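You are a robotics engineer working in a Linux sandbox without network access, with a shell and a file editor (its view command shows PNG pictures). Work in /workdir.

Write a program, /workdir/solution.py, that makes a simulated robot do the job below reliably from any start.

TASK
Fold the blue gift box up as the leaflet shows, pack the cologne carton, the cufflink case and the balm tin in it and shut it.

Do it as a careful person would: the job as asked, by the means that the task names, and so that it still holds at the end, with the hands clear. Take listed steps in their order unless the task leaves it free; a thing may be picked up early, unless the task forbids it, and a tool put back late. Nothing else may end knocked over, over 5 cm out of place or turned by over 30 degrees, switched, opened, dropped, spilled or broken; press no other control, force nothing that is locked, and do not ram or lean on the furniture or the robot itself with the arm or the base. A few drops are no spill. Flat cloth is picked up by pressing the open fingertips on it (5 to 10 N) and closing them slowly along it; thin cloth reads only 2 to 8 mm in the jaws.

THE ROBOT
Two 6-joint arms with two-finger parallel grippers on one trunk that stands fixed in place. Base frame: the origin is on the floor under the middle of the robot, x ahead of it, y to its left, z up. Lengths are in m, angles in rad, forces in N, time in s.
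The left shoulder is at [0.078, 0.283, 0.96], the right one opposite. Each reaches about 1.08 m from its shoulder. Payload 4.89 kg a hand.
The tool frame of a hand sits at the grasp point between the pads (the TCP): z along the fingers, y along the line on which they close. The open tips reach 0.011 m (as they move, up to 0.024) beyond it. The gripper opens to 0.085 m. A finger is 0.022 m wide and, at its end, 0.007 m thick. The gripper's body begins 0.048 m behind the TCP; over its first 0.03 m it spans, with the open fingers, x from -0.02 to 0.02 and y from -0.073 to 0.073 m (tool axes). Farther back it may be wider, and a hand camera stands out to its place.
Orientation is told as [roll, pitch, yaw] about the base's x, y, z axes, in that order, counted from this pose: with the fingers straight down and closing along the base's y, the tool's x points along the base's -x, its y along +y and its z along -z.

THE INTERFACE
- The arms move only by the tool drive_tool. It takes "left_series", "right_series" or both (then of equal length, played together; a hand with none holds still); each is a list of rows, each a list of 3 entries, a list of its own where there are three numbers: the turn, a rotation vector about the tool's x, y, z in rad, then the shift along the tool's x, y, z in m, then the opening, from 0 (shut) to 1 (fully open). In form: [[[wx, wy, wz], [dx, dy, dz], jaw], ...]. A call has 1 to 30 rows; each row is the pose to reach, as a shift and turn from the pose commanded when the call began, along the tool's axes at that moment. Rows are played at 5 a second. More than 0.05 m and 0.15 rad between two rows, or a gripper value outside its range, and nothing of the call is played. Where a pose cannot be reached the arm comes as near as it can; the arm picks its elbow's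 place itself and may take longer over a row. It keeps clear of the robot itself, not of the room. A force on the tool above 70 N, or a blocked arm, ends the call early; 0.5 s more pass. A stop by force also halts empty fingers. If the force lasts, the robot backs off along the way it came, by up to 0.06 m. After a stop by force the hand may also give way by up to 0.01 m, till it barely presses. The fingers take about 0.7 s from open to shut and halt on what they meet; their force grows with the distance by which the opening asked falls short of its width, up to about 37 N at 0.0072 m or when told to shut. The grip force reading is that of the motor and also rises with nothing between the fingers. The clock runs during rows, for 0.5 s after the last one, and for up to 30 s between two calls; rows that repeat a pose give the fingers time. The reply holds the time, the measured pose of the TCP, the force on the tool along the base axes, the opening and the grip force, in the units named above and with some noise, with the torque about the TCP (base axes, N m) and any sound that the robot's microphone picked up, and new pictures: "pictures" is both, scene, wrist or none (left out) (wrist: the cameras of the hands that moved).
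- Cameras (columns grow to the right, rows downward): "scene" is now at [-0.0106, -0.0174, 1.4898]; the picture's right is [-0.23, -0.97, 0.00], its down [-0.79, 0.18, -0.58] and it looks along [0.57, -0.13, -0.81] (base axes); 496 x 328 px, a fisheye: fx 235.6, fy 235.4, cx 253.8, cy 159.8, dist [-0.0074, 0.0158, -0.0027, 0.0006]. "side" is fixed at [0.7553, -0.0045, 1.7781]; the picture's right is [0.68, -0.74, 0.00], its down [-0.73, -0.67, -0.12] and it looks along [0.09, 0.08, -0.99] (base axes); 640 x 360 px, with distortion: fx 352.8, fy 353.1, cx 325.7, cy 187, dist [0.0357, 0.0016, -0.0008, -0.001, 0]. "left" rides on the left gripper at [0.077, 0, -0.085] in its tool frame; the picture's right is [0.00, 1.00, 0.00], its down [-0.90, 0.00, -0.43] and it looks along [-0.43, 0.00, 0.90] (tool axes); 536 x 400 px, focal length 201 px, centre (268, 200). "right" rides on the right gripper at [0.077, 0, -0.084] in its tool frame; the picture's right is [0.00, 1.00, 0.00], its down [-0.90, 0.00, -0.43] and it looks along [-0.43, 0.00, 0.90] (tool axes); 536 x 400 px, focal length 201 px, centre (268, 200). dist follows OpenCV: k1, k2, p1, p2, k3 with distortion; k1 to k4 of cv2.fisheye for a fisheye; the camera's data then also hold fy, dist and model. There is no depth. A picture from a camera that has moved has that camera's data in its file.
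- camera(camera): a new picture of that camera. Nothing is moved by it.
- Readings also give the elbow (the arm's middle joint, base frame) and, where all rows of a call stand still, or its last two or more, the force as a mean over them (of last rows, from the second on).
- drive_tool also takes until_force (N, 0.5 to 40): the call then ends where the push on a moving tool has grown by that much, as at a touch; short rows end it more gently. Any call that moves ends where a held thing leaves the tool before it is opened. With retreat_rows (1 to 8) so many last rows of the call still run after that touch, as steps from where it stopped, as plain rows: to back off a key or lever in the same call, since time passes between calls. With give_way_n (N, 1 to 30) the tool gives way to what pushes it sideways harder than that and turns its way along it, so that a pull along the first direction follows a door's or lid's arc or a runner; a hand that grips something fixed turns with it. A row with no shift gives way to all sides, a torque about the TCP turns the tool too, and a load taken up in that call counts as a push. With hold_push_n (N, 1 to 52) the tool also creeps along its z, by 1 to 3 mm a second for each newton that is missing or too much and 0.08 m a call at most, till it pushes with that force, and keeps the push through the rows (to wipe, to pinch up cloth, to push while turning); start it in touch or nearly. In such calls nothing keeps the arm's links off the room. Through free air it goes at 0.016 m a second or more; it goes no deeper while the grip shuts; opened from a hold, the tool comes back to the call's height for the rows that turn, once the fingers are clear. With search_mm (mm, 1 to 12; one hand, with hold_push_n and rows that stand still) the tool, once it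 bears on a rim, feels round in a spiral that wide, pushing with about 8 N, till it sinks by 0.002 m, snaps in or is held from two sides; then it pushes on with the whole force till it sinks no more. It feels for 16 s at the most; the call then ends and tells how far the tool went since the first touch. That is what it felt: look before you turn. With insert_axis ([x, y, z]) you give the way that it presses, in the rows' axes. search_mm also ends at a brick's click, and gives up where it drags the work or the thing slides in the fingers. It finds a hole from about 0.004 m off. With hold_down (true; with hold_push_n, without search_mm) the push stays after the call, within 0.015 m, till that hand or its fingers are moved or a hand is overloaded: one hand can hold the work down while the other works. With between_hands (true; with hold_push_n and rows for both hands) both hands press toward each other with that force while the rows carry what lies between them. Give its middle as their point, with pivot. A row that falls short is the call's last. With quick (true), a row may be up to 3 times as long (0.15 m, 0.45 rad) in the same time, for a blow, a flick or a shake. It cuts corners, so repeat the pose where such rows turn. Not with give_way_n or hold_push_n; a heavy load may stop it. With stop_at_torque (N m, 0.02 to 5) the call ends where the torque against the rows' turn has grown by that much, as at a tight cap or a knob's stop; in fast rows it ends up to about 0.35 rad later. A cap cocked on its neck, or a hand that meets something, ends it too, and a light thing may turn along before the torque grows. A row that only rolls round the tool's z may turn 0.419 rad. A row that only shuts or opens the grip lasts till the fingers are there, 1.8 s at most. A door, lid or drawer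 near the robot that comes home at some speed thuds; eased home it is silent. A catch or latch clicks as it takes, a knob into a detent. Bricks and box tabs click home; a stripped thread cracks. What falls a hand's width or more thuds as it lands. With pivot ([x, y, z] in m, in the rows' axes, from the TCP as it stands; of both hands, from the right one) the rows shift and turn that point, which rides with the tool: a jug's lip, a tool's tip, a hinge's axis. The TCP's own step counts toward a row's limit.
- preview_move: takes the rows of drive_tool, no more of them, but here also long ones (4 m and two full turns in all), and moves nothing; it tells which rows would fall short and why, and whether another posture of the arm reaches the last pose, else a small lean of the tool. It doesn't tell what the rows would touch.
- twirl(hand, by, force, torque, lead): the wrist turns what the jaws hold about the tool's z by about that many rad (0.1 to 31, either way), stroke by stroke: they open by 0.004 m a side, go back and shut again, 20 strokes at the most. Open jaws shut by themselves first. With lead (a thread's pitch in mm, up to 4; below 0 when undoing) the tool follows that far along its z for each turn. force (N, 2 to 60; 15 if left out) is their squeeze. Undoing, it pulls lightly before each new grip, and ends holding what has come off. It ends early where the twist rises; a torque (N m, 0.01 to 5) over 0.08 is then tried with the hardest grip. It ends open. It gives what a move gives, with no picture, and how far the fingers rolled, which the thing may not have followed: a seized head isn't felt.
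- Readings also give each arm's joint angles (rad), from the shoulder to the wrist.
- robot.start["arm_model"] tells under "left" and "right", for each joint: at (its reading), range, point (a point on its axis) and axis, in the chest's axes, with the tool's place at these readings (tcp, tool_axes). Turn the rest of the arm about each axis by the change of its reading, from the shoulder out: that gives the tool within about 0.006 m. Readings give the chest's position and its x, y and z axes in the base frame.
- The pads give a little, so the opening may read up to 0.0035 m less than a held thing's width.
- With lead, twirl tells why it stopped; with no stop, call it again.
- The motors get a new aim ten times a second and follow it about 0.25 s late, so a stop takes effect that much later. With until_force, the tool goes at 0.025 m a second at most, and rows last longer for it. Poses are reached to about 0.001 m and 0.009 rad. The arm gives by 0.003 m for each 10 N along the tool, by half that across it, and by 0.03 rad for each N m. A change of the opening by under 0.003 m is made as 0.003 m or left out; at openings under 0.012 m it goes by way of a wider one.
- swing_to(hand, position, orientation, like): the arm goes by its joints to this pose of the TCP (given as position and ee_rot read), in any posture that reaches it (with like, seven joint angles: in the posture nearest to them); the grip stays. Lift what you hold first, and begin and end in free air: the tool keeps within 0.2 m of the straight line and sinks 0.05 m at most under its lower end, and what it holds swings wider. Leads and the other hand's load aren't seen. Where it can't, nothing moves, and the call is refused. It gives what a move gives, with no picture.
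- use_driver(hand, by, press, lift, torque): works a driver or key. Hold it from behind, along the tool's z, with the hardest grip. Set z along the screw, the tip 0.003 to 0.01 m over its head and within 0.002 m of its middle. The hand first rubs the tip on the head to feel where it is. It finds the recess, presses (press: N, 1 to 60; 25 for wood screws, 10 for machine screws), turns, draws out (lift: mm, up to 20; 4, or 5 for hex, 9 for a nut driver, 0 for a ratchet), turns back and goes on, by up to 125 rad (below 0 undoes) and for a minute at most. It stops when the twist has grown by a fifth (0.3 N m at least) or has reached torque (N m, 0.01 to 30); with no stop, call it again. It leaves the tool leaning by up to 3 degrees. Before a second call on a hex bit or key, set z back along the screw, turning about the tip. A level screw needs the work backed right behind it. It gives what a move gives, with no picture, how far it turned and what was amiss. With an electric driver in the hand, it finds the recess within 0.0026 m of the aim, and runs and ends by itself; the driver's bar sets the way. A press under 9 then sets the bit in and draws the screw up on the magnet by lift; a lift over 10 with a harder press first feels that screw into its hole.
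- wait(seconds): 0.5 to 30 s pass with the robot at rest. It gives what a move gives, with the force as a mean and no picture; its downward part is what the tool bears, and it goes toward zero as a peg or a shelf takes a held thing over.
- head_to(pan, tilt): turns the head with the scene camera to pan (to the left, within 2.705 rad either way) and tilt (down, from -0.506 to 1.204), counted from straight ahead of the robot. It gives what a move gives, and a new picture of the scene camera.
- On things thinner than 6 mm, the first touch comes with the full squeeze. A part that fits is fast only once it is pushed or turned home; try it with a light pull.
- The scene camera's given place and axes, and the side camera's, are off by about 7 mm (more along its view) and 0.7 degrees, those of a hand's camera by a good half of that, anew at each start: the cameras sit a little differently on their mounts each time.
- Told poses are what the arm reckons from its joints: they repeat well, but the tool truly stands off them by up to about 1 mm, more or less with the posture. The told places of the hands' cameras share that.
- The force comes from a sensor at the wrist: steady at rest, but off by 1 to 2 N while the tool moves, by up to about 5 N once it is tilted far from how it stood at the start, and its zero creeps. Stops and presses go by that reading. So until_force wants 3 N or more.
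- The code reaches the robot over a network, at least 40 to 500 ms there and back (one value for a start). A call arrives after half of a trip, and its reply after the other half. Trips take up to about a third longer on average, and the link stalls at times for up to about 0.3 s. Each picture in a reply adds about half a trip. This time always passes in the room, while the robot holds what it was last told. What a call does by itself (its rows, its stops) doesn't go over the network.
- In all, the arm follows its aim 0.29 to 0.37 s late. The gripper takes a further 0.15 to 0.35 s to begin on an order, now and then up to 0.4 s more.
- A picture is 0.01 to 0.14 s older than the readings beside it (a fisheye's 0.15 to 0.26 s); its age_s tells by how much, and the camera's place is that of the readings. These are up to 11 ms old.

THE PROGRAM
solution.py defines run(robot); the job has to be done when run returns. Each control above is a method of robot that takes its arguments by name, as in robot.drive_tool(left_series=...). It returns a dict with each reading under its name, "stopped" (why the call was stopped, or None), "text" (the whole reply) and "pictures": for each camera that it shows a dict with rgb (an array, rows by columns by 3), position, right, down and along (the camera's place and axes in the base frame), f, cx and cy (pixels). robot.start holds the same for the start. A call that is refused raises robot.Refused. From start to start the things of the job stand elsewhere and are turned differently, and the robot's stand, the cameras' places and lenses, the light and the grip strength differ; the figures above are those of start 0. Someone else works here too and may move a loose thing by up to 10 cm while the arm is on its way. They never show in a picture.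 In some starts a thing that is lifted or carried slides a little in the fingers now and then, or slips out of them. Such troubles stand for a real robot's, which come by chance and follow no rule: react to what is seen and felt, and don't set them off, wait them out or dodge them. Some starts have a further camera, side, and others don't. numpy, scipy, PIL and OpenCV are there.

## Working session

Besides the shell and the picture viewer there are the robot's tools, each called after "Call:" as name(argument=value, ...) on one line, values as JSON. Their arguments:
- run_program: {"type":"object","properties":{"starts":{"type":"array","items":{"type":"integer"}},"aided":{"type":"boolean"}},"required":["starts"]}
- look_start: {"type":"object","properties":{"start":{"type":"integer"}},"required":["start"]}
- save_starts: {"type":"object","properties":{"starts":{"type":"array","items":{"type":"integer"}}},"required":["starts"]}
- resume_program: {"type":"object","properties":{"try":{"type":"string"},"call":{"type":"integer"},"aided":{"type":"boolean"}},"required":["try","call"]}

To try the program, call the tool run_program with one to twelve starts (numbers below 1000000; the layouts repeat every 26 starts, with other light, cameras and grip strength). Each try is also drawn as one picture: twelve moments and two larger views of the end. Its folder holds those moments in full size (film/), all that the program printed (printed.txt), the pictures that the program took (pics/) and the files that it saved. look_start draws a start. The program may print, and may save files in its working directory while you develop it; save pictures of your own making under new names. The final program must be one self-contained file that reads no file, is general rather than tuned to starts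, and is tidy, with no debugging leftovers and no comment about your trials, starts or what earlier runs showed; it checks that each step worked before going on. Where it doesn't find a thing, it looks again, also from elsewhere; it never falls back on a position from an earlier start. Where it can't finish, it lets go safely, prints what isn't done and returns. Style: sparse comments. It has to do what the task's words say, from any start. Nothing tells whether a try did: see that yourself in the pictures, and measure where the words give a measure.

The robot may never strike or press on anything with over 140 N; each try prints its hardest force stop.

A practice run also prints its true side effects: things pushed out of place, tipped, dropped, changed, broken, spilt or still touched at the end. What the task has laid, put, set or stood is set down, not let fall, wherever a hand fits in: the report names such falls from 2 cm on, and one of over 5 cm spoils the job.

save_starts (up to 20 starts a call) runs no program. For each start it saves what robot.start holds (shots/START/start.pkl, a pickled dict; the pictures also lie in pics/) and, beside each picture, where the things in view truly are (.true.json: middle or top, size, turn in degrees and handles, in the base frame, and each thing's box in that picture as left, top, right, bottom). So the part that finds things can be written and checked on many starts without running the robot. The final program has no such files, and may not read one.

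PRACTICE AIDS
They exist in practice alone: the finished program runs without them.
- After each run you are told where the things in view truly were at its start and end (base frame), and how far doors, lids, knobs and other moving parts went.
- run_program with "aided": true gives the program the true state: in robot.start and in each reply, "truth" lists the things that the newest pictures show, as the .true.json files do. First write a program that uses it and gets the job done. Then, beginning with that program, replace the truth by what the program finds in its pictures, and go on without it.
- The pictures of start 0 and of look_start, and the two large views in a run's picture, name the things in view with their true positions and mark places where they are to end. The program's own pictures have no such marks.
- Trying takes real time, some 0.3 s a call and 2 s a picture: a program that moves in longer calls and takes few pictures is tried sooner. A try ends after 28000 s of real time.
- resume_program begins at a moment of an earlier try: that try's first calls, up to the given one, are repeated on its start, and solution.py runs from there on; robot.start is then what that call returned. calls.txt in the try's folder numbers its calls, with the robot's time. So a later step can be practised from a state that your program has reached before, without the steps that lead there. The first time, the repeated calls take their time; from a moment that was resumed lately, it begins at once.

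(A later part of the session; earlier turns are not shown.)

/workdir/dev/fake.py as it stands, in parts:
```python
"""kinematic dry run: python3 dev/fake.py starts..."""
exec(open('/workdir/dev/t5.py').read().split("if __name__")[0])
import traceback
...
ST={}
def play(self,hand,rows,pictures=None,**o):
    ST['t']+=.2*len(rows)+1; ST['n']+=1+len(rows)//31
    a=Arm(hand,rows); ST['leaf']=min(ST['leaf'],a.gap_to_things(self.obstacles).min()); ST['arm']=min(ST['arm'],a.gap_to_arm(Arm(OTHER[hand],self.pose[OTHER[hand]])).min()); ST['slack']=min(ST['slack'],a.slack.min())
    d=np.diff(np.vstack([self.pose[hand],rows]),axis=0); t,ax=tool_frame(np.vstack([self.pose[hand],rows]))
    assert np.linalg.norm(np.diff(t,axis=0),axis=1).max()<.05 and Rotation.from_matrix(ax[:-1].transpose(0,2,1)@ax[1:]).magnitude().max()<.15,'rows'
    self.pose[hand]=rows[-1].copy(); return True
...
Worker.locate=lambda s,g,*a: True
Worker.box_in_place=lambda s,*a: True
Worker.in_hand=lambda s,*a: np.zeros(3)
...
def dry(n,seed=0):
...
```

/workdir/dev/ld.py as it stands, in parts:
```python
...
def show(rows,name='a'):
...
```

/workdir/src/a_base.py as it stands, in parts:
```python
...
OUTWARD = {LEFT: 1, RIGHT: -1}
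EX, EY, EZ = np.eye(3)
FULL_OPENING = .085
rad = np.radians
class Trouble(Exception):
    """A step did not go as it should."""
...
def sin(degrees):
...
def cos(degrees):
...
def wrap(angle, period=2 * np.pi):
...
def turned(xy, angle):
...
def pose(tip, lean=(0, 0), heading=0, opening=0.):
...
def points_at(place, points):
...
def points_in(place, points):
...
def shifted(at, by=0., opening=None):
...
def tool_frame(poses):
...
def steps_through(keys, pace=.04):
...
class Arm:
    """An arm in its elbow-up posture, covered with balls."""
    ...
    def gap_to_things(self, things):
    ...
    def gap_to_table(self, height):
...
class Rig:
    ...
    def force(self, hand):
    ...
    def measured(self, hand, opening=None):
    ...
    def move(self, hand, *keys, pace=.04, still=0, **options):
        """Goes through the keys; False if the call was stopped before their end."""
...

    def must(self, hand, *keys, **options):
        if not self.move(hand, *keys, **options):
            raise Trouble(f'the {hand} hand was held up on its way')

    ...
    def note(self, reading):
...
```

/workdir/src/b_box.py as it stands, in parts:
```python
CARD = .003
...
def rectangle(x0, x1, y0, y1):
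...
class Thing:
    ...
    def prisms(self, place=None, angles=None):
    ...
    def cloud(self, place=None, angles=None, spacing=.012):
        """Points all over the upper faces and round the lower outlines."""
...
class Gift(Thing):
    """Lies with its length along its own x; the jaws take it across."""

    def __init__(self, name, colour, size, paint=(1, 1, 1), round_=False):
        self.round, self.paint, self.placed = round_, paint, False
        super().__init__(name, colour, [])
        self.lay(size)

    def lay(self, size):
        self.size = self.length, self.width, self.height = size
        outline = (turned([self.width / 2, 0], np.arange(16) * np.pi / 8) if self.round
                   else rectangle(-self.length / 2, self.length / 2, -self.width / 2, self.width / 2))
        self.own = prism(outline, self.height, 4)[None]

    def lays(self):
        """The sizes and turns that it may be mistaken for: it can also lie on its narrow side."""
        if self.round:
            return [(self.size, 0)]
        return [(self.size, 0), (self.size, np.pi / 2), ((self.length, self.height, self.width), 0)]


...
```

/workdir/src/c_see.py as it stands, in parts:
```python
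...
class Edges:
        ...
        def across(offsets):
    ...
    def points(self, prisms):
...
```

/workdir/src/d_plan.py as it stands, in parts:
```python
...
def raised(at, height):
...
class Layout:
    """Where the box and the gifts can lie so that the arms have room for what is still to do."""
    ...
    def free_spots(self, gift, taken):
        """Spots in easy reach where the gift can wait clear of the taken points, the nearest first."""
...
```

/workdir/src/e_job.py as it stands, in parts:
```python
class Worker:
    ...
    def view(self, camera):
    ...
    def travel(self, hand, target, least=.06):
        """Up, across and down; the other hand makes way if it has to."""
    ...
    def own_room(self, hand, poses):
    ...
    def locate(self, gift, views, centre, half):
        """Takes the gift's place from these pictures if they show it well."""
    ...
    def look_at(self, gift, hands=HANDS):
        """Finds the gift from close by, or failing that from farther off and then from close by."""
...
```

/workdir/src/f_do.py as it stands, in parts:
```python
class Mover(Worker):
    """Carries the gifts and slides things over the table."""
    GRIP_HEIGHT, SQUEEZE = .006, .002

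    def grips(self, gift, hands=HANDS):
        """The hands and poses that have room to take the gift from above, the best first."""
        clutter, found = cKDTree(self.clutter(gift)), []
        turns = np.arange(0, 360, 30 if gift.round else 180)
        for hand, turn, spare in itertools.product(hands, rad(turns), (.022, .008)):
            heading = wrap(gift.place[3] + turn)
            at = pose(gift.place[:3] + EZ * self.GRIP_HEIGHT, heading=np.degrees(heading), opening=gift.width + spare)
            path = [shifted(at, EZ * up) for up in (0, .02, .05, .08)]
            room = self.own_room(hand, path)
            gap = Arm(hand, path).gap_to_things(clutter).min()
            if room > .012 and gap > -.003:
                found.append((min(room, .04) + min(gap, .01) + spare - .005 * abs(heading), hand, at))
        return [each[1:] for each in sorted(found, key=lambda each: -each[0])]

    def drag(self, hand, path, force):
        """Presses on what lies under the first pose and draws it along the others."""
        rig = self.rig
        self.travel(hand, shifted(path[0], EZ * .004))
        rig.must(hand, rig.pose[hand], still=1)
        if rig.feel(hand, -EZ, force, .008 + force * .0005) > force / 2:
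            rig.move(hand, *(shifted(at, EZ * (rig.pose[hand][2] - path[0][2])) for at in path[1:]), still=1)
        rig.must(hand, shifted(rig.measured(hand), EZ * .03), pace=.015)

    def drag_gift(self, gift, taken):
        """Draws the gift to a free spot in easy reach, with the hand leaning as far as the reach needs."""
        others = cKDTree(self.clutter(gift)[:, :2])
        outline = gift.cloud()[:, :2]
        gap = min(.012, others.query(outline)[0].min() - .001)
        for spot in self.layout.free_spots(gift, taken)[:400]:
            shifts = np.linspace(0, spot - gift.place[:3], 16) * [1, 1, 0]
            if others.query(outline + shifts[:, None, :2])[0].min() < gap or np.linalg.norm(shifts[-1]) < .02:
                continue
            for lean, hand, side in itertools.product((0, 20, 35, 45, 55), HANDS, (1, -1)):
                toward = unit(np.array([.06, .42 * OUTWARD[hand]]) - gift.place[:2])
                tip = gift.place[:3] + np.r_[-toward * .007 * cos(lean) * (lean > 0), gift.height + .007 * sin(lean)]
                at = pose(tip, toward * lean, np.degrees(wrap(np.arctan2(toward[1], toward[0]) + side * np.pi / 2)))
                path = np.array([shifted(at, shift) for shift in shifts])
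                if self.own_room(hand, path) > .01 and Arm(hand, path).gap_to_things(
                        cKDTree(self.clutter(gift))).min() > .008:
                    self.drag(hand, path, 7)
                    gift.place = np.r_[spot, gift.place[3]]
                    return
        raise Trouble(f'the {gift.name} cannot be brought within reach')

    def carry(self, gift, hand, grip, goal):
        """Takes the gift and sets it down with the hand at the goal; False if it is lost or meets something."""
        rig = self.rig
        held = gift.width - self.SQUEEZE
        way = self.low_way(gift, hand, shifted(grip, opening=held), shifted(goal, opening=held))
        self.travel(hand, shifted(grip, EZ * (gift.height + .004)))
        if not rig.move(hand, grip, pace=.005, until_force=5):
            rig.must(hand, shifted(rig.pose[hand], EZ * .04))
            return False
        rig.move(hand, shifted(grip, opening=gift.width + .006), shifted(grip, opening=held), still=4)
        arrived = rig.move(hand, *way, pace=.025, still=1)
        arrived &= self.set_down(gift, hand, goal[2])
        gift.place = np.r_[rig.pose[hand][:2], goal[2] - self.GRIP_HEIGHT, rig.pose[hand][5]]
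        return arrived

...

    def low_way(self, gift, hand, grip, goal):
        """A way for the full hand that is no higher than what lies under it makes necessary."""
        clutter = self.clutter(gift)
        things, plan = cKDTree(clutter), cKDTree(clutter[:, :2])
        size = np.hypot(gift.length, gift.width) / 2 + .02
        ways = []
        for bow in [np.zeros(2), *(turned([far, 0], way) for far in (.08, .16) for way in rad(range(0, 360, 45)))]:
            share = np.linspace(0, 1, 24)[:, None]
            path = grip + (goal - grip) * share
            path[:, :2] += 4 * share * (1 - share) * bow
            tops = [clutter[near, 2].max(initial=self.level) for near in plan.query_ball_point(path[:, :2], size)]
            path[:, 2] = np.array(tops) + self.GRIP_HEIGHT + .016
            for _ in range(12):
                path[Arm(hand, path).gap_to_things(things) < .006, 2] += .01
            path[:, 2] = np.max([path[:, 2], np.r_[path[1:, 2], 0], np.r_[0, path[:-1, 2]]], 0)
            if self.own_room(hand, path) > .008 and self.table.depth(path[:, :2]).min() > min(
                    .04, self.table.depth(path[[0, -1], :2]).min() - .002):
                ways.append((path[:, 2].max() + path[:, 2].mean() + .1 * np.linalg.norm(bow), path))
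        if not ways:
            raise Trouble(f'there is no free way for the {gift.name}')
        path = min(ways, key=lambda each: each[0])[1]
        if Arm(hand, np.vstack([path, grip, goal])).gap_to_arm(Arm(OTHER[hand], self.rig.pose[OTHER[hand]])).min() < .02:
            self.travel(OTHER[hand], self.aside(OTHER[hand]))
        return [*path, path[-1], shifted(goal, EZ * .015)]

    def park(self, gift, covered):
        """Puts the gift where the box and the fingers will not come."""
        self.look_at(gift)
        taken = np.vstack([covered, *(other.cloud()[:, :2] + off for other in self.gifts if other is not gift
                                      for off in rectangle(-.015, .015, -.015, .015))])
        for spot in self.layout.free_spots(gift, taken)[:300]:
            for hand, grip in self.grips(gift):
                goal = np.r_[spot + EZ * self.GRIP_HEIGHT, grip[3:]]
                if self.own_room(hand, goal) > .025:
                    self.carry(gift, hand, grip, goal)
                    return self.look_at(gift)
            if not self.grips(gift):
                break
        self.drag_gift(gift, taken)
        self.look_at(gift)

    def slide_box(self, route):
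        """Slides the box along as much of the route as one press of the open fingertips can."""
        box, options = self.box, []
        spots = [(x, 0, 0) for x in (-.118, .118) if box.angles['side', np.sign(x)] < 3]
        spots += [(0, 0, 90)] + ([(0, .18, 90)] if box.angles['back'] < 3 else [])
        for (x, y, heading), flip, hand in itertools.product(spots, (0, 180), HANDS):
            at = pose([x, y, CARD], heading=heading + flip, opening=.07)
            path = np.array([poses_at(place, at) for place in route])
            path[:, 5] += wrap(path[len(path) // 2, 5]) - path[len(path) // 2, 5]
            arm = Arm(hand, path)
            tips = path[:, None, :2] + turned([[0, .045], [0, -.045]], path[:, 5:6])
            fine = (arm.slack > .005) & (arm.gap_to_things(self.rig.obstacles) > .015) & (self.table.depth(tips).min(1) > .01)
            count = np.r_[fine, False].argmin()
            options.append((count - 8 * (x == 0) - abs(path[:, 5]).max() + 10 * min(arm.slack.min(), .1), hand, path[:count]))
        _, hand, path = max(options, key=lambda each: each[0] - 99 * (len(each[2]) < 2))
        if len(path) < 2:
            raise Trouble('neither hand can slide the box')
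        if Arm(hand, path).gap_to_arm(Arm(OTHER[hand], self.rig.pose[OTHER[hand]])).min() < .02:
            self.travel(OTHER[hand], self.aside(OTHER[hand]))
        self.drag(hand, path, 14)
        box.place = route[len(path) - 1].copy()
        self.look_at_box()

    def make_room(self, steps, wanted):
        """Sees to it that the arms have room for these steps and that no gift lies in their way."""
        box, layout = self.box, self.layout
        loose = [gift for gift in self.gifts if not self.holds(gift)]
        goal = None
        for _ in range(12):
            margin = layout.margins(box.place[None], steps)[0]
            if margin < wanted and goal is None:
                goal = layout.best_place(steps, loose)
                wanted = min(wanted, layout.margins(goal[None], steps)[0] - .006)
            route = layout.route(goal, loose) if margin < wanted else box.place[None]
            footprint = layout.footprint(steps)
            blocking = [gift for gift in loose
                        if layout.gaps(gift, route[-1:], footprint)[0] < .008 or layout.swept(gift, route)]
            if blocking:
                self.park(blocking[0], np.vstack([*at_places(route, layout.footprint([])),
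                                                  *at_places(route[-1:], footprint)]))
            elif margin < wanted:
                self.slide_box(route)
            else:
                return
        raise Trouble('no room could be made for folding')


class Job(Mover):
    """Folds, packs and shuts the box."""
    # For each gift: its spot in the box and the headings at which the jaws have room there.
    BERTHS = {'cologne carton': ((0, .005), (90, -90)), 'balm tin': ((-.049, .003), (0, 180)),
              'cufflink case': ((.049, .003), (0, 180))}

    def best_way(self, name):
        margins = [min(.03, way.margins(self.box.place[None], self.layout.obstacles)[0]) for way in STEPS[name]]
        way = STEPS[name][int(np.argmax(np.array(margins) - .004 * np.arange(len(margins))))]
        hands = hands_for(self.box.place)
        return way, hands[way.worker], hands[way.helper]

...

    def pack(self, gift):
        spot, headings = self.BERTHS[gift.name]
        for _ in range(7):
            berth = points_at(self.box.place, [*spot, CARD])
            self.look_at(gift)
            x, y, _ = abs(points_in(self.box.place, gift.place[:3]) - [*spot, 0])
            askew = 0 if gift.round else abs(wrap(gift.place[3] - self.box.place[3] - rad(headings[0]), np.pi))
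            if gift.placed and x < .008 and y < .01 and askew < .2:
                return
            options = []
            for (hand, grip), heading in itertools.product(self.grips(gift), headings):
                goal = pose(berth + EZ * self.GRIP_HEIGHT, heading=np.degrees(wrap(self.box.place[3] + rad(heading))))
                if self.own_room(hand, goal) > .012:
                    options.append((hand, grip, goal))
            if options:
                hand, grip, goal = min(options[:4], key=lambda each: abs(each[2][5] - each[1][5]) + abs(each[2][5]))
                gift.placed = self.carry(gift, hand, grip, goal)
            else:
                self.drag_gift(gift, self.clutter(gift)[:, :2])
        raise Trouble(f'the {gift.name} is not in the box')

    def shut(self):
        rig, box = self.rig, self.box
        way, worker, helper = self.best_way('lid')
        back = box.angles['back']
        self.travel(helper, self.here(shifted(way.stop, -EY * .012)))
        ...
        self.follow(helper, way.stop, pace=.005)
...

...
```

```bash
cd /workdir; python3 - <<'E'
p='src/a_base.py'; s=open(p).read()
a=s.index("    def play(self"); b=s.index("    def must(self")
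s=s[:a]+'''    def play(self, hand, rows, carrying=False, **options):
        while len(rows):
            part, rows = rows[:30], rows[30:]
            here, axes = tool_frame(self.pose[hand])
            tcps, turns = tool_frame(part)
            series = [[turn.tolist(), shift.tolist(), float(np.clip(opening / FULL_OPENING, 0, 1))]
                      for turn, shift, opening in
                      zip(Rotation.from_matrix(axes.T @ turns).as_rotvec(), (tcps - here) @ axes, part[:, 6])]
            self.note(self.robot.drive_tool(**{hand + '_series': series}, **options))
            self.pose[hand] = part[-1].copy()
            now, load = self.measured(hand), np.linalg.norm(self.force(hand))
            off = now - self.pose[hand]
            if self.reading['stopped']:
                for each in HANDS:
                    self.pose[each] = self.measured(each)
                if carrying or not self.lost():
                    return False
                nearest = np.linalg.norm(part[:, :3] - now[:3], axis=1).argmin()
                rows = np.vstack([steps_through([now, part[nearest]]), part[nearest + 1:], rows])
            elif np.linalg.norm(off[:3]) > .005 + .0008 * load or np.linalg.norm(off[3:6]) > .08:
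                self.pose[hand] = now
                return False
        return True

    def lost(self):
        return bool(self.reading['stopped']) and 'left the tool' in self.reading['text']

'''+s[b:]
open(p,'w').write(s)

p='src/b_box.py'; s=open(p).read()
s=s.replace('''    def lays(self):''','''    def across(self, heading):
        """Its size between jaws that stand at this heading."""
        return self.width if abs(np.cos(heading - self.place[3])) > .7 else self.length

    def lays(self):''').replace("self.round, self.paint, self.placed = round_, paint, False","self.round, self.paint = round_, paint")
s=s.replace('"""Lies with its length along its own x; the jaws take it across."""','"""Lies with its length along its own x."""')
open(p,'w').write(s)

p='src/f_do.py'; s=open(p).read()
a=s.index("    def grips(self"); b=s.index("    def drag(self")
s=s[:a]+'''    def grips(self, gift, leans=(0,)):
        """The hands and poses that have room to take the gift, the best first."""
        clutter, found = cKDTree(self.clutter(gift)), []
        headings = wrap(gift.place[3] + rad(np.arange(0, 360, 30 if gift.round else 90)))
        for hand, heading, lean, spare in itertools.product(HANDS, headings, leans, (.02, .008)):
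            at = pose(gift.place[:3] + EZ * self.grip_height(lean), turned([lean, 0], heading), np.degrees(heading),
                      gift.across(heading) + spare)
            arm = Arm(hand, [shifted(at, EZ * up) for up in (0, .02, .05, .08)])
            if at[6] > FULL_OPENING or arm.slack.min() < .002 or arm.gap_to_table(self.level).min() < .008:
                continue
            room = min(arm.slack.min() + .01, arm.gap_to_things(self.rig.obstacles).min(), .04)
            gap = min(arm.gap_to_things(clutter).min(), .01)
            if room > .012 and gap > -.003:
                found.append((room + gap + spare - .005 * abs(heading) - .001 * abs(lean) - .2 * at[6], hand, at))
        return [each[1:] for each in sorted(found, key=lambda each: -each[0])]

    @staticmethod
    def grip_height(lean):
        return .005 + .009 * abs(sin(lean))

'''+s[b:]
s=s.replace("    GRIP_HEIGHT, SQUEEZE = .006, .002\n","    SQUEEZE = .002\n")
a=s.index("    def carry(self"); b=s.index("    def low_way(self")
s=s[:a]+'''    def take(self, gift, hand, grip):
        """Closes the jaws on the gift, if a last look from above shows it still there."""
        rig, expected = self.rig, gift.place
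        self.travel(hand, raised(grip, self.level + .065))
        if not self.locate(gift, [self.view(hand)], expected, .12):
            return False
        off = gift.place - expected
        turn = 0 if gift.round else wrap(off[3], np.pi)
        if np.linalg.norm(off[:2]) > .008 or abs(turn) > .15:
            return False
        grip = grip + np.r_[off[:2], 0, 0, 0, turn, 0]
        rig.must(hand, shifted(grip, EZ * (gift.height + .006)), pace=.015)
        if not rig.move(hand, grip, pace=.005, until_force=5):
            rig.must(hand, shifted(rig.pose[hand], EZ * .04))
            return False
        size = gift.across(grip[5])
        return rig.move(hand, shifted(grip, opening=size + .006), shifted(grip, opening=size - self.SQUEEZE), still=4)

    def carry(self, gift, hand, grip, goal):
        """Takes the gift and sets it down at the goal, or back where it lay if something is in the way there."""
        rig = self.rig
        size = gift.across(grip[5])
        way = self.low_way(gift, hand, shifted(grip, opening=size - self.SQUEEZE), shifted(goal, opening=size - self.SQUEEZE))
        if not self.take(gift, hand, grip):
            return
        start, yaw = rig.pose[hand], gift.place[3] - grip[5]
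        for keys, end in ((way, goal), (way[::-1], start)):
            if rig.move(hand, *keys, pace=.025, still=1, carrying=True):
                rig.move(hand, np.r_[end[:2], end[2] - .003, keys[-1][3:]], pace=.005, until_force=4, carrying=True)
            if rig.lost() or rig.measured(hand)[2] < end[2] + .012:
                break
        gift.place = np.r_[rig.pose[hand][:2], self.level, rig.pose[hand][5] + yaw]
        rig.move(hand, shifted(rig.pose[hand], opening=size + .007), still=3)
        rig.must(hand, raised(shifted(rig.pose[hand], EZ * .03), self.level + .07), pace=.015)

'''+s[b:]
s=s.replace("path[:, 2] = np.array(tops) + self.GRIP_HEIGHT + .016","path[:, 2] = np.array(tops) + grip[2] - gift.place[2] + .016")
s=s.replace("return [*path, path[-1], shifted(goal, EZ * .015)]","return [shifted(grip, EZ * .012), path[0], *path, path[-1], shifted(goal, EZ * .012)]")
a=s.index("    def park(self"); b=s.index("    def slide_box(self")
s=s[:a]+'''    def park(self, gift, covered):
        """Brings the gift to a spot in easy reach that is clear of the covered points."""
        taken = np.vstack([covered, *(other.cloud()[:, :2] + off for other in self.gifts if other is not gift
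                                      for off in rectangle(-.015, .015, -.015, .015))])
        spots = self.layout.free_spots(gift, taken)[:400]
        grips = self.grips(gift) or self.grips(gift, (-45, -35, -20, 20, 35, 45))
        for spot, (hand, grip) in itertools.product(spots, grips[:4]):
            goal = shifted(grip, spot - gift.place[:3])
            if self.own_room(hand, goal) > .025 and Arm(hand, goal).gap_to_things(cKDTree(self.clutter(gift)))[0] > .005:
                self.carry(gift, hand, grip, goal)
                break
        else:
            self.drag_gift(gift, spots)
        self.look_at(gift)

'''+s[b:]
s=s.replace("def drag_gift(self, gift, taken):","def drag_gift(self, gift, spots):").replace("for spot in self.layout.free_spots(gift, taken)[:400]:\n            shifts","for spot in spots:\n            shifts")
s=s.replace('"""Draws the gift to a free spot in easy reach, with','"""Draws the gift to one of the spots, with')
s=s.replace("""                self.park(blocking[0], np.vstack""","""                self.look_at(blocking[0])
                self.park(blocking[0], np.vstack""")
a=s.index("    def pack(self"); b=s.index("    def shut(self")
s=s[:a]+'''    def packed(self, gift):
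        spot, headings = self.BERTHS[gift.name]
        x, y, _ = abs(points_in(self.box.place, gift.place[:3]) - [*spot, 0])
        askew = abs(wrap(gift.place[3] - self.box.place[3] - rad(headings[0]), np.pi)) * (gift.length > .06)
        return x < .006 and y < (.007 if gift.length > .06 else .015) and askew < .15

    def pack(self, gift):
        spot, headings = self.BERTHS[gift.name]
        self.look_at(gift)
        for _ in range(8):
            if self.packed(gift):
                return
            berth = points_at(self.box.place, [*spot, CARD + self.grip_height(0)])
            goals = [pose(berth, heading=np.degrees(wrap(self.box.place[3] + rad(heading)))) for heading in headings]
            options = [(hand, grip, goal) for (hand, grip), goal in itertools.product(self.grips(gift), goals)
                       if self.own_room(hand, goal) > .012]
            if options:
                self.carry(gift, *min(options[:4], key=lambda each: abs(each[2][5] - each[1][5]) + abs(each[2][5])))
                self.look_at(gift)
            else:
                self.park(gift, self.clutter(gift)[:, :2])
        raise Trouble(f'the {gift.name} is not in the box')

'''+s[b:]
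s=s.replace("((0, .005), (90, -90))","((0, .004), (90, -90))")
open(p,'w').write(s)
p='dev/fake.py'; s=open(p).read()
s=s.replace("Worker.box_in_place","Rig.lost=lambda s: False\nWorker.box_in_place")
open(p,'w').write(s)
E
cat > dev/dry <<'E'
#!/bin/sh
export OMP_NUM_THREADS=1 OPENBLAS_NUM_THREADS=1; cd /workdir; A=${1:-0}
timeout 560 python3 dev/fake.py $(seq $A $((A+12))) > /tmp/f1 2>&1 & timeout 560 python3 dev/fake.py $(seq $((A+13)) $((A+25))) > /tmp/f2 2>&1; wait; cat /tmp/f1 /tmp/f2 | cut -c1-260
E
chmod +x dev/dry; dev/dry
```

```text
0 TROUBLE the cologne carton cannot be brought within reach @['make_room', 'park', 'drag_gift'] drag-o | 6s 1c 1p leaf48 arm291 sl33 cpu3
1 ok slide LOCK TRAY carry-ol20 carry-ol carry-al35 carry-al carry-ul SHUT | 852s 255c 45p leaf48 arm5 sl10 cpu10
2 ok carry-ul slide LOCK TRAY drag-o carry-or drag-a carry-al carry-ul SHUT | 859s 255c 46p leaf25 arm5 sl7 cpu11
3 ok slide LOCK TRAY carry-or carry-al carry-ul SHUT | 793s 235c 41p leaf28 arm5 sl20 cpu8
4 TROUBLE the balm tin cannot be brought within reach @['park', 'drag_gift'] carry-ul slide LOCK TRAY carry-ol35 carry-ol drag-a | 725s 217c 37p leaf33 arm13 sl8 cpu24
5 ok carry-ul LOCK TRAY carry-ol carry-ar carry-ul SHUT | 821s 241c 42p leaf38 arm5 sl16 cpu6
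6 ok carry-ul slide LOCK TRAY drag-o carry-or carry-al45 carry-al carry-ul SHUT | 881s 260c 47p leaf25 arm5 sl14 cpu11
7 ok LOCK TRAY carry-or carry-al carry-ul SHUT | 790s 231c 39p leaf34 arm5 sl11 cpu6
8 ok carry-ul slide LOCK TRAY carry-ol20 carry-ol carry-al carry-ul SHUT | 852s 254c 46p leaf41 arm5 sl16 cpu10
9 TROUBLE the cologne carton cannot be brought within reach @['park', 'drag_gift'] slide LOCK TRAY drag-o | 632s 186c 29p leaf46 arm10 sl26 cpu13
10 ok slide LOCK TRAY drag-o carry-or carry-al carry-ul SHUT | 824s 241c 42p leaf40 arm5 sl-11 cpu9
11 ok slide LOCK TRAY carry-or carry-al carry-ul SHUT | 807s 237c 41p leaf27 arm5 sl6 cpu8
12 ok LOCK TRAY carry-or35 carry-ol carry-ar20 carry-ar carry-ul SHUT | 860s 250c 43p leaf48 arm5 sl-2 cpu7
13 ok slide LOCK TRAY carry-ol carry-ar carry-ul SHUT | 825s 239c 41p leaf25 arm5 sl-1 cpu8
14 ok carry-ul slide LOCK TRAY carry-ol35 carry-ol carry-ar35 carry-al carry-ul SHUT | 891s 264c 48p leaf48 arm5 sl9 cpu11
15 ok LOCK TRAY carry-ol carry-ar20 carry-ar carry-ul SHUT | 818s 240c 41p leaf46 arm5 sl14 cpu6
16 ok carry-ul slide LOCK TRAY carry-or35 carry-ol carry-ar35 carry-al carry-ul SHUT | 898s 265c 48p leaf38 arm5 sl6 cpu11
17 ok LOCK TRAY carry-ol20 carry-ol carry-ar20 carry-ar carry-ul SHUT | 844s 249c 43p leaf48 arm5 sl12 cpu7
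18 ok carry-ul slide LOCK TRAY carry-ol20 carry-ol carry-al20 carry-al carry-ul SHUT | 878s 263c 48p leaf48 arm5 sl9 cpu11
19 TROUBLE the cufflink case cannot be brought within reach @['make_room', 'park', 'drag_gift'] drag-u | 5s 1c 1p leaf48 arm291 sl125 cpu3
20 TROUBLE the cologne carton cannot be brought within reach @['park', 'drag_gift'] carry-ul slide LOCK TRAY drag-o | 661s 196c 32p leaf48 arm11 sl18 cpu16
21 TROUBLE the right arm has no room for its move @['follow', 'must', 'move'] LOCK TRAY carry-or20 carry-or carry-ar35 carry-ar carry-ur SHUT | 795s 239c 41p leaf31 arm12 sl5 cpu7
22 ok carry-ul slide LOCK TRAY carry-or carry-ar carry-ul SHUT | 858s 250c 44p leaf42 arm5 sl18 cpu11
23 ok LOCK TRAY carry-or carry-al carry-ul SHUT | 779s 229c 39p leaf48 arm5 sl17 cpu6
24 ok slide LOCK TRAY carry-ol carry-ar carry-ul SHUT | 810s 237c 41p leaf48 arm5 sl8 cpu9
25 ok slide LOCK TRAY carry-or45 carry-ol carry-ar carry-ul SHUT | 860s 248c 43p leaf47 arm5 sl-7 cpu10
```

```bash
cd /workdir; src/mk; cat >> dev/fake.py <<'E'
E
cat > dev/plan.py <<'E'
exec(open('/workdir/dev/fake.py').read().split("if __name__")[0])
def top(j,s):
    im=np.full((330,330,3),255,'u1'); px=lambda p:(int((.66-p[1])/.004),int((1.4-p[0])/.004))
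    L=j.table.limits; cv2.fillPoly(im,[np.array([px(p) for p in points_at(j.table.place,np.array(rectangle(*L[0],*L[1])))])],(230,200,160))
    for q in j.leaflet.cloud(spacing=.03): cv2.circle(im,px(q),0,(255,0,255))
    for t,c in zip([j.box]+j.gifts,[(0,0,255),(90,90,90),(0,140,0),(255,0,0)]):
        for q in t.prisms(): cv2.polylines(im,[np.array([px(k) for k in q[0]])],True,c)
    for h in HANDS: cv2.circle(im,px([.06,.42*OUTWARD[h]]),int(.91/.004),(150,150,150))
    for r in getattr(j,'R',[])[-1:]:
        for q in j.box.prisms(r): cv2.polylines(im,[np.array([px(k) for k in q[0]])],True,(0,200,255))
    cv2.putText(im,str(s),(5,20),0,.7,(255,0,0),2); return im
_r=Layout.route
def route(s,*a):
    global RR; RR=_r(s,*a); return RR
Layout.route=route
ims=[]
for a in sys.argv[1:]:
    RR=[]; j=dry(int(a)%26,int(a)//26); j.R=RR; ims.append(top(j,a))
show([ims[i:i+3] for i in range(0,len(ims),3)])
E
python3 dev/plan.py 0 4 9 19 20 21 >/dev/null
```

```text
Traceback (most recent call last):
  File "/workdir/dev/plan.py", line 1, in <module>
    exec(open('/workdir/dev/fake.py').read().split("if __name__")[0])
    ~~~~^^^^^^^^^^^^^^^^^^^^^^^^^^^^^^^^^^^^^^^^^^^^^^^^^^^^^^^^^^^^^
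  File "<string>", line 2
    exec(open('/workdir/dev/t5.py').read().split("
                                                 ^
SyntaxError: unterminated string literal (detected at line 2)
```

View /workdir/v/a.png

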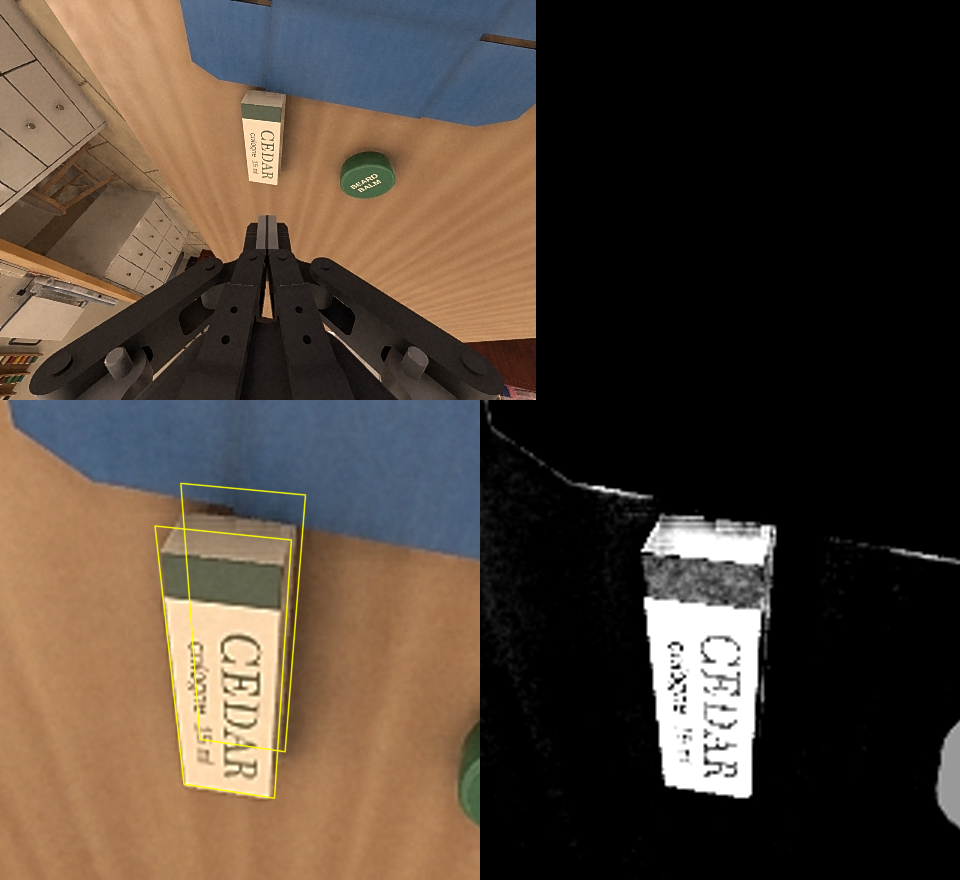

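Call:
run_program(starts=[1], aided=true)

```text
start 1: the program ran to its end; ended at 567 s after 258 calls; force stops 0; side effects: none; picture: runs/031_start1/film.png
truly, at the start (base frame, m): blue gift box middle [0.675, 0.152, 0.741], turned -31.0 degrees; cologne carton middle [0.927, 0.121, 0.751], turned -1.0 degrees; blue gift box inside top [0.675, 0.153, 0.743], turned -31.0 degrees; cufflink case middle [0.482, -0.022, 0.751], turned -19.0 degrees; balm tin middle [0.948, -0.002, 0.75], turned 34.0 degrees; blue gift box inner wall middle [0.598, 0.023, 0.741], turned to -0.0 degrees (shut 90.0, open 0.0); blue gift box wall top middle [0.613, 0.048, 0.741], turned to -0.0 degrees (shut 90.0, open 0.0); blue gift box left back ear middle [0.619, 0.289, 0.741], turned to 0.0 degrees (shut 90.0, open 0.0); blue gift box left side middle [0.573, 0.212, 0.741], turned to -0.0 degrees (shut 90.0, open 0.0); blue gift box right front ear middle [0.73, 0.014, 0.741], turned to -0.0 degrees (shut 90.0, open 0.0); blue gift box front wall middle [0.628, 0.074, 0.741], turned to -0.0 degrees (shut 90.0, open 0.0); blue gift box left lid wing middle [0.675, 0.36, 0.741], turned to 0.0 degrees (shut 90.0, open 0.0); blue gift box left front ear middle [0.527, 0.135, 0.741], turned to -0.0 degrees (shut 90.0, open 0.0); blue gift box back wall middle [0.721, 0.23, 0.741], turned to -0.0 degrees (shut 90.0, open 0.0); blue gift box lid middle [0.765, 0.303, 0.741], turned to -0.0 degrees (shut 90.0, open 0.0); blue gift box right side middle [0.776, 0.091, 0.741], turned to -0.0 degrees (shut 90.0, open 0.0)
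truly, at the end (base frame, m): blue gift box middle [0.667, 0.141, 0.742], turned -31.0 degrees; cologne carton middle [0.927, 0.121, 0.751], turned -1.0 degrees; blue gift box inside top [0.668, 0.142, 0.743], turned -31.0 degrees; cufflink case middle [0.482, -0.022, 0.751], turned -19.0 degrees; balm tin middle [0.948, -0.002, 0.75], turned 34.0 degrees; blue gift box back wall middle [0.714, 0.219, 0.742], turned to 0.0 degrees (shut 90.0, open 0.0); blue gift box inner wall middle [0.621, 0.064, 0.801], turned to 64.8 degrees (shut 90.0, open 0.0); blue gift box left side middle [0.587, 0.189, 0.768], turned to 85.3 degrees (shut 90.0, open 0.0); blue gift box right side middle [0.747, 0.093, 0.768], turned to 85.7 degrees (shut 90.0, open 0.0); blue gift box left back ear middle [0.63, 0.268, 0.768], turned to -6.7 degrees (shut 90.0, open 0.0); blue gift box right back ear middle [0.797, 0.168, 0.768], turned to -7.9 degrees (shut 90.0, open 0.0); blue gift box right front ear middle [0.693, 0.058, 0.77], turned to 95.7 degrees (shut 90.0, open 0.0); blue gift box left front ear middle [0.583, 0.125, 0.77], turned to 98.1 degrees (shut 90.0, open 0.0); blue gift box wall top middle [0.613, 0.049, 0.778], turned to 29.1 degrees (shut 90.0, open 0.0); blue gift box front wall middle [0.624, 0.068, 0.758], turned to 39.4 degrees (shut 90.0, open 0.0); blue gift box lid middle [0.758, 0.292, 0.742], turned to -0.0 degrees (shut 90.0, open 0.0)
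truly, parts that move: blue gift box inner wall turns from 90 (shut) to 0 (open) degrees: -0 at the start, -1.6 to 121.5 on the way, 64.8 at the end; blue gift box wall top turns from 90 (shut) to 0 (open) degrees: -0 at the start, -0.3 to 57.9 on the way, 29.1 at the end; blue gift box left back ear turns from 90 (shut) to 0 (open) degrees: 0 at the start, -18.2 to 0.1 on the way, -6.7 at the end; blue gift box left side turns from 90 (shut) to 0 (open) degrees: -0 at the start, -0 to 142.7 on the way, 85.3 at the end; blue gift box right front ear turns from 90 (shut) to 0 (open) degrees: -0 at the start, -20 to 162 on the way, 95.7 at the end; blue gift box front wall turns from 90 (shut) to 0 (open) degrees: -0 at the start, -0 to 90.5 on the way, 39.4 at the end; blue gift box left lid wing turns from 90 (shut) to 0 (open) degrees: 0 at the start, 0 to 0 on the way, 0 at the end; blue gift box left front ear turns from 90 (shut) to 0 (open) degrees: -0 at the start, -18.2 to 163.5 on the way, 98.1 at the end
FAILED Trouble('the tabs of the front wall have not clicked home')
```

```bash
cd /workdir; dev/lg
```

```text
== /workdir/runs/031_start1
  24 survey z0.7394 0.675 0.152 330 | leaflet [ 81.2  51.2   0.  359.2] | col [930 122 739   0] bal [951   1 739  36] cuf [483 -25 739 162]
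24 65s slide_box [655.  132.2   0.  329.8]
   !! 31 ['stopped in row 3 (left hand): the held thing left the tool; the commanded pose is now the measured one']
  36 look_at_box 0.659 0.137 330 err(0.3 -0.6 -0.2) q0.94
36 94s fold (('side', -1), 148, 'right')
  65 look_at_box 0.661 0.137 331 err(0.4 -0.6 -0.5) s-=83 e--=0/-7 e-+=0/-7 q0.91
65 159s fold (('side', 1), 148, 'right')
  93 look_at_box 0.661 0.137 330 err(0.7 -1.0 -0.3) s-=83 e--=0/-7 e-+=0/-7 s+=84/85 e+-=0/-8 e++=0/-8 q0.86
93 224s sweep (('ear', -1, -1), 160)
  107 look_at_box 0.662 0.137 330 err(0.2 -0.2 -0.4) s-=79 e--=98/98 e-+=0/-7 s+=84/85 e+-=0/-8 e++=0/-8 q0.91
107 266s sweep (('ear', 1, -1), 160)
  121 look_at_box 0.663 0.138 330 err(1.0 -0.8 -0.2) s-=79 e--=98/98 e-+=0/-7 s+=78/79 e+-=97/96 e++=0/-8 q0.92
121 308s fold ('front', 90, 'right')
  143 look_at_box 0.664 0.139 330 err(1.0 -1.0 -0.1) s-=80 e--=97/98 e-+=0/-7 s+=78/79 e+-=97/96 e++=0/-8 q0.91
143 344s fold ('front', 90, 'right')
  170 look_at_box 0.665 0.140 330 err(0.9 -0.6 -0.0) s-=80 e--=97/98 e-+=0/-7 s+=78/79 e+-=97/96 e++=0/-8 q0.92
170 398s fold ('front', 90, 'right')
  199 look_at_box 0.666 0.141 330 err(0.8 -0.7 -0.9) s-=80 e--=97/98 e-+=0/-7 s+=78/79 e+-=97/96 e++=0/-8 q0.91
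199 454s fold ('front', 90, 'right')
  228 look_at_box 0.667 0.142 330 err(0.1 -1.0 -0.9) fr=45/29 to=0/26 s-=79 e--=97/98 e-+=0/-7 s+=79/79 e+-=96/96 e++=0/-8 q0.88
228 510s lock_front 
FAILED at 258   File "solution.py", line 1706, in run
    try: main(JOB)
         ~~~~^^^^^
  File "solution.py", line 1711, in main
    j.do()
    ~~~~^^
  File "solution.py", line 1614, in do
    self.fold_up(list(STEPS))
    ~~~~~~~~~~~~^^^^^^^^^^^^^
  File "solution.py", line 1606, in fold_up
    self.lock_front()
    ~~~~~~~~~~~~~~~^^
  File "solution.py", line 1673, in g
    r = f(self, *a, **k)
  File "solution.py", line 1542, in lock_front
    raise Trouble('the tabs of the front wall have not clicked home')
<run_path>.Trouble: the tabs of the front wall have not clicked home

end 258 567s real 768 cpu 21
```

```bash
cd /workdir; awk '$1>=122 && $1<=224' runs/031_start1/raw.txt | sed 's/  */ /g; s/\[ /[/g' | awk '($1<=138)||($1>=146&&$1<=165)||($1>=202)' | cut -c1-140; grep -n "def fold" -A48 dev/x.py | head -90
```

```text
122 d l [-0.1 24.6 14.3] [-0.3 0.5 -1.3] w0.0/34 [40.4 -120.6 209.8] [-0.3 0.5 -0.8] w0.0/34
123 d r [0. 24.8 14.6] [-0. 0.2 -1.2] w0.0/34 [-0. -194.9 4.1] [-0.2 0.1 -0.6] w0.0/34
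124 d r [-0. 24.7 14.5] [0.1 0.3 -1.5] w0.0/34 [-0.1 -194.9 4.2] [-0.2 0.2 -0.3] w0.0/34
125 d r [-0. 24.7 14.6] [-0.1 0.3 -0.9] w0.0/34 [-0.1 -194.8 0.7] [0.2 0.1 1.8] w0.0/33
126 d r [-0. 24.7 14.6] [-0.1 0.3 -0.9] w0.0/34 [-0.1 -194.8 0.6] [0.2 -0.8 5. ] w0.0/33
127 d r [-0. 24.7 14.5] [-0.3 0.3 -1.2] w0.0/34 [-0.1 -194.8 0.7] [0.5 0.4 0.6] w0.0/34
128 d l [0.1 25. 4.4] [-3.6 -2.3 14.6] w0.0/34 [-0.3 -194.9 0.9] [0.2 0.2 0.1] w0.0/34
129 d l [0.2 25.1 4.4] [-5.6 -3.5 25. ] w0.0/34 [-0.5 -195.1 1. ] [0.3 -0.2 0.2] w0.0/34
130 d r [0.3 25.1 4.4] [-5.7 -3.3 25. ] w0.0/34 [-0.4 -188.5 1.5] [-1. 0.5 -0.2] w0.0/34
131 d r [0.4 25.3 4.4] [-5.3 -2.9 24.9] w0.0/34 [-0.5 -186.2 1.4] [-0.9 -2.4 -0.5] w0.0/32
132 d r [1. 26. 4.4] [-4.4 -0.7 23.7] w0.0/34 [0.1 -185.4 0.9] [-0.2 -8.7 0.2] w0.0/31
133 d r [1.1 26.2 4.4] [-4. -0.2 24. ] w0.0/34 [0.3 -184. 14.1] [0.3 -6.3 -0.6] w0.0/32
134 d r [1.2 26.4 4.4] [-3.7 -0.5 23.7] w0.0/34 [-0.3 -178. 33.7] [-0.1 0. -0.7] w0.0/34
135 d r [1.2 26.4 4.4] [-4. -0. 23.7] w0.0/34 [-0.2 -194.9 33.6] [-0.4 0.7 -0.1] w0.0/34
136 d l [1.2 26.3 4.4] [-0.3 1.1 13.3] w0.0/34 [-0.4 -195.1 33.8] [-0.5 0.4 0. ] w0.0/34
137 d r [1.2 26.3 4.4] [-0.5 1. 14.2] w0.0/34 [-0.3 -194.9 2.2] [-0.6 0.5 -0.2] w0.0/34
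138 d r [1.2 26.3 4.4] [-0.7 1.4 13.7] w0.0/34 [-0.9 -195.3 100.3] [-0.3 0.2 -0.9] w0.0/34
146 d r [0.1 25.1 15.1] [0.5 0.4 -0.7] w0.0/34 [0.3 -194.8 3.6] [-0.5 0.4 -0.4] w0.0/34
147 d r [0.1 25.1 15.2] [0.3 0.5 -0.8] w0.0/34 [0.2 -194.7 0.8] [-0.3 -0.1 1.9] w0.0/34
148 d r [0.2 25. 15.2] [0.4 0.3 -0.6] w0.0/33 [0.2 -194.7 0.7] [-0.8 -1. 5.2] w0.0/34
149 d r [0.1 25.1 15.2] [0.5 -0.1 -0.8] w0.0/34 [0.1 -194.8 0.8] [-0.1 0.3 0.2] w0.0/33
150 d l [0.1 25.1 4.3] [-3.7 -1.9 14.4] w0.0/34 [-0.3 -195.1 1. ] [-0.4 0.1 -0.4] w0.0/34
151 d l [0.1 25.1 4.4] [-6.6 -3.8 26.9] w0.0/34 [-0.5 -195.3 1.2] [-0.3 0.1 -0.3] w0.0/33
152 d r [0.3 25.3 4.3] [-6.6 -3.7 26.9] w0.0/34 [-0.3 -187.9 1.3] [-0. 0.4 -1. ] w0.0/34
153 d r [0.4 25.3 4.3] [-6.3 -2.9 27. ] w0.0/34 [-0.3 -186.4 1.8] [0.2 -3.4 0.3] w0.0/32
154 d r [1. 26.1 4.2] [-4.5 -1.4 25.6] w0.0/34 [0.2 -185.7 1.7] [-1.2 -8.4 1.9] w0.0/32
155 d r [1.2 26.4 4.2] [-4.6 -0.6 25.6] w0.0/33 [0.4 -184.4 14. ] [0.2 -6.8 -0.1] w0.0/32
156 d r [1.3 26.6 4.2] [-4.3 -0.6 25.3] w0.0/33 [0.3 -178.7 34. ] [-0.2 -8.7 1.3] w0.0/32
157 d r [1.3 26.5 4.2] [-4.2 0. 25.8] w0.0/35 [-0.4 -168. 52.6] [-0.3 -0.2 -0.6] w0.0/33
158 d r [1.4 26.6 4.2] [-4.1 -0.5 25.9] w0.0/33 [-0.4 -195.2 52.8] [0.1 0.2 0.3] w0.0/34
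159 d l [1.3 26.6 4.2] [0.1 1.6 12.8] w0.0/34 [-0.2 -194.9 52.5] [0.2 0.2 0.3] w0.0/34
160 d r [1.3 26.6 4.2] [0.2 1.7 13.5] w0.0/34 [-0.4 -194.9 2.1] [-0. 0.2 -0.8] w0.0/34
161 d r [1.3 26.6 4.2] [0.3 1.2 12.9] w0.0/34 [-0.3 -89.4 92.9] [-0.4 -0. -0.4] w0.0/34
162 d r [1.3 26.6 4.2] [0.5 1.5 12.7] w0.0/34 [-0.2 -75.3 94.5] [-0.4 -0.1 -0.6] w0.0/33
163 w [1.3 26.6 4.2] [0.3 1.5 12.8] w0.0/34 [-0.1 -75.3 94.6] [-0.3 -0.4 -0.8] w0.0/34
164 d r [1.3 26.6 4.2] [0.4 1.6 12.5] w0.0/34 [-0.4 -184. 48.9] [-0.4 -0. -0.8] w0.0/34
165 d r [1.2 26.6 4.2] [0.1 1.8 12.5] w0.0/34 [-0.4 -184.3 99.8] [-0.7 -0.2 -0.6] w0.0/34
202 d r [0.4 25.2 15.2] [0.1 0.6 -1.1] w0.0/33 [-0.1 -194.8 4. ] [-0.9 0.5 -0.2] w0.0/34
203 d r [0.3 25.1 15.3] [0.3 1. -1.3] w0.0/34 [-0.1 -194.7 0.8] [-0.5 0.4 1.5] w0.0/34
204 d r [0.3 25.1 15.3] [0.3 1. -1.6] w0.0/33 [-0.1 -194.7 0.7] [-0.8 -0.6 4.6] w0.0/34
205 d r [0.3 25.1 15.2] [0.3 1. -1.5] w0.0/34 [-0.1 -194.7 0.8] [-0.1 0.5 -0.4] w0.0/34
206 d l [0.3 25.1 4.3] [-3.2 -1.6 14.8] w0.0/34 [-0.2 -194.8 1. ] [-0.5 0.9 -0.6] w0.0/33
207 d l [0.4 25.1 4.3] [-5.9 -3.1 24.6] w0.0/34 [-0.4 -195. 1.2] [-0.3 0.7 -0.4] w0.0/34
208 d r [0.5 25.2 4.3] [-5.2 -2.9 24.4] w0.0/33 [-0.4 -188.9 1.4] [-0.6 -0.2 -0.3] w0.0/34
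209 d r [0.6 25.4 4.4] [-5.2 -1.4 24.3] w0.0/34 [0. -186.2 0.6] [-0. -6.9 1.4] w0.0/32
210 d r [1.1 26.5 4.3] [-3.6 0.7 23.4] w0.0/33 [0.3 -185.5 0.9] [0.6 -10. 1.4] w0.0/31
211 d r [1.3 27.1 4.3] [-3.1 2.2 23. ] w0.0/34 [0.4 -184.9 0.9] [-0.8 -11.8 2.4] w0.0/31
212 d r [1.2 27.6 4.4] [-2.9 3. 22.8] w0.0/34 [0.3 -183.2 13.7] [0.4 -10.1 0.4] w0.0/32
213 d r [1.4 27.8 4.4] [-3.2 3.3 22.7] w0.0/34 [0.3 -177.1 33.3] [1. -8.1 1. ] w0.0/32
214 d r [1.3 27.8 4.4] [-2.7 3.1 22.6] w0.0/34 [0.4 -166.4 52.3] [1.1 -6.9 1.3] w0.0/31
215 d r [1.4 27.9 4.4] [-2.5 3.1 22.9] w0.0/34 [0.2 -153.4 67.6] [1.4 -3.2 0.9] w0.0/32
216 d r [1.4 27.9 4.4] [-2.5 3.3 22.5] w0.0/34 [-0.6 -195.4 68.8] [-0.3 0.4 -0.1] w0.0/34
217 d l [1.4 27.8 4.5] [0.7 6. 10.5] w0.0/34 [-0.4 -195.2 68.4] [0.4 0.6 -0.6] w0.0/34
218 d r [1.4 27.6 4.5] [0.1 4.8 10.8] w0.0/34 [-0.5 -195.1 2.2] [-0.6 0. -0.5] w0.0/34
219 d r [1.4 27.4 4.6] [0. 5. 10.] w0.0/34 [-0.4 -89.8 94.1] [0. -1.6 1.8] w0.0/32
220 d r [1.4 27.4 4.6] [0.5 5. 10. ] w0.0/33 [-0.2 -75.5 94.7] [-1.8 -1.1 1.3] w0.0/32
221 w [1.4 27.3 4.5] [0.5 4.9 10. ] w0.0/34 [-0.1 -75.6 94.9] [-2.4 -1.5 1.4] w0.0/32
222 d r [1.4 27.2 4.5] [0.1 4.4 10.3] w0.0/33 [0. -184.5 49.1] [-0.4 0.3 -0.4] w0.0/33
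223 d r [1.3 27.2 4.5] [-0.1 4.5 10.2] w0.0/34 [-0.5 -184.8 100.2] [-0.3 0.1 -0.5] w0.0/33
224 d l [0.4 24.7 27.5] [0.3 0.9 -2.4] w0.0/34 [-0.3 -184.4 99.8] [-0.4 0. -0.5] w0.0/34
116:    def fold(s,F,K,H,u,L,at,Rk,Rf,lift=44,stop=70,sink=.013,pre=12,touch=True):
117-        g=s.g; s.locate(); H=np.array([*H,.0015])
118-        s.up(F); s.up(K); s.to(K,[*at,.02],Rk)
119-        s.to(F,H-u*(L+.011+.01)+EZ*.006,Rf); z0=max(-.001,s.touch(F,.009)[2]); s.go(F,[s.tip(F)*[1,1,0]+EZ*z0])
120-        tk=s.touch(K,.025); s.go(K,[tk-EZ*.014],step=.003,still=2); s.rep('hold',K)
121-        t=s.tip(F)+u*.005; f0=s.F(F)
122-        for i in range(10):
123-            t=t+u*.002; s.go(F,[t],still=2); f=-(s.F(F)-f0)@u
124-            if f>4: break
125-        s.rep('edge',F); t=t+u*(pre-f)*.0003
126-        for seg in np.split(np.r_[0,.045,.11,np.linspace(.18,1,10)]*lift,[4,7,10]):
127-            s.go(F,[t+u*L*(1-np.cos(rad(a)))+EZ*L*np.sin(rad(a)) for a in seg],still=1); s.rep('lift',F)
128-            r=u*np.cos(rad(seg[-1]))-EZ*np.sin(rad(seg[-1])); f=-(s.F(F)-f0)@r
129-            t=t+r*np.clip((pre-f)*.0003,-.002,.002)
130-        s.go(F,[s.tip(F)-u*L*.55],step=.01); s.locate(); H[2]+=z0
131-        arc=lambda a,r:H-u*(r*np.cos(rad(a))+.011)+EZ*r*np.sin(rad(a))
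132-        s.go(K,[s.tip(K)+EZ*.005])
133-        s.go(F,[arc(0,L+.01)+EZ*.001]); s.rep('rel',F)
134-        for seg in np.array_split(np.linspace(15,stop,10),3):
135-            p=[arc(a,L-.001)-EZ*sink for a in seg]
136-            for q in p: q[2]=max(q[2],z0+.002)
137-            s.go(F,p,step=.006); s.rep('push',F)
138-        return arc
139-    def over(s,F,arc,L,R,top=165,wait=15,shift=np.zeros(3)):
140-        r=L-.012
141-        s.go(F,[arc(a,r)+shift for a in range(80,141,10)],R,step=.01); s.rep('140',F)
142-        p=arc(140,r+.008)+shift; p[2]=arc(top,L)[2]+.0015
143-        s.go(F,[p],step=.005,still=2); s.rep('top',F); s.wait(wait); s.rep('held',F)
144-        s.go(F,[arc(a,r)+shift for a in range(135,59,-15)]+[arc(60,L+.02)+shift],step=.015); s.up(F); s.rep('rel',F)
145-    def tray(s):
146-        F='right'
147-        arc=s.fold(F,'left',(0,.064),EY,.1295,(0,.1),lean(0,40),lean(cam=-EY),lift=36,stop=88,sink=.018,pre=9)
148-        s.go(F,[arc(a,.1285)-EZ*.018 for a in(90,92)],still=2); s.rep('top',F); s.wait(15)
149-        s.go(F,[arc(a,.1285)-EZ*.018 for a in range(80,29,-10)]+[arc(30,.16)],step=.015); s.up(F,.17); s.rep('rel',F)
150-    def wing(s,sg):
151-        F='right'; u=-sg*EX; s.up(F,.17)
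152-        arc=s.fold(F,'left',(sg*.087,.192),u,.0445,(-sg*.03,.195),lean(0,35),lean(),sink=.012,pre=13)
153-        s.over(F,arc,.0445,lean(0,-20),shift=-EY*.005)
154-    def flap(s):
155-        F='left'; s.up(F); s.go(F,[[0,.3,.13]],lean(cam=EY))
156-        arc=s.fold(F,'right',(0,.2349),-EY,.044,(0,.15),lean(0,-22),lean(cam=EY),sink=.012,pre=15)
157-        s.over(F,arc,.044,lean(0,20,cam=EY))
158-    def reflap(s):
159-        F='left'; s.locate(); R=lean(0,20,cam=EY)
160-        arc=lambda a,r:np.array([0,.2349+r*np.cos(rad(a))+.011,.0025+r*np.sin(rad(a))])
161-        s.go(F,[arc(70,.05)+EZ*.02,arc(70,.04)],R)
162-        s.go(F,[arc(a,.032) for a in range(80,141,10)],R,step=.01)
163-        for p in([0,.208,.018],[0,.203,.014],[0,.2,.011],[0,.2,.008],[0,.2,.005]):
164-            s.go(F,[p],step=.005,still=1); s.rep('top',F)
```

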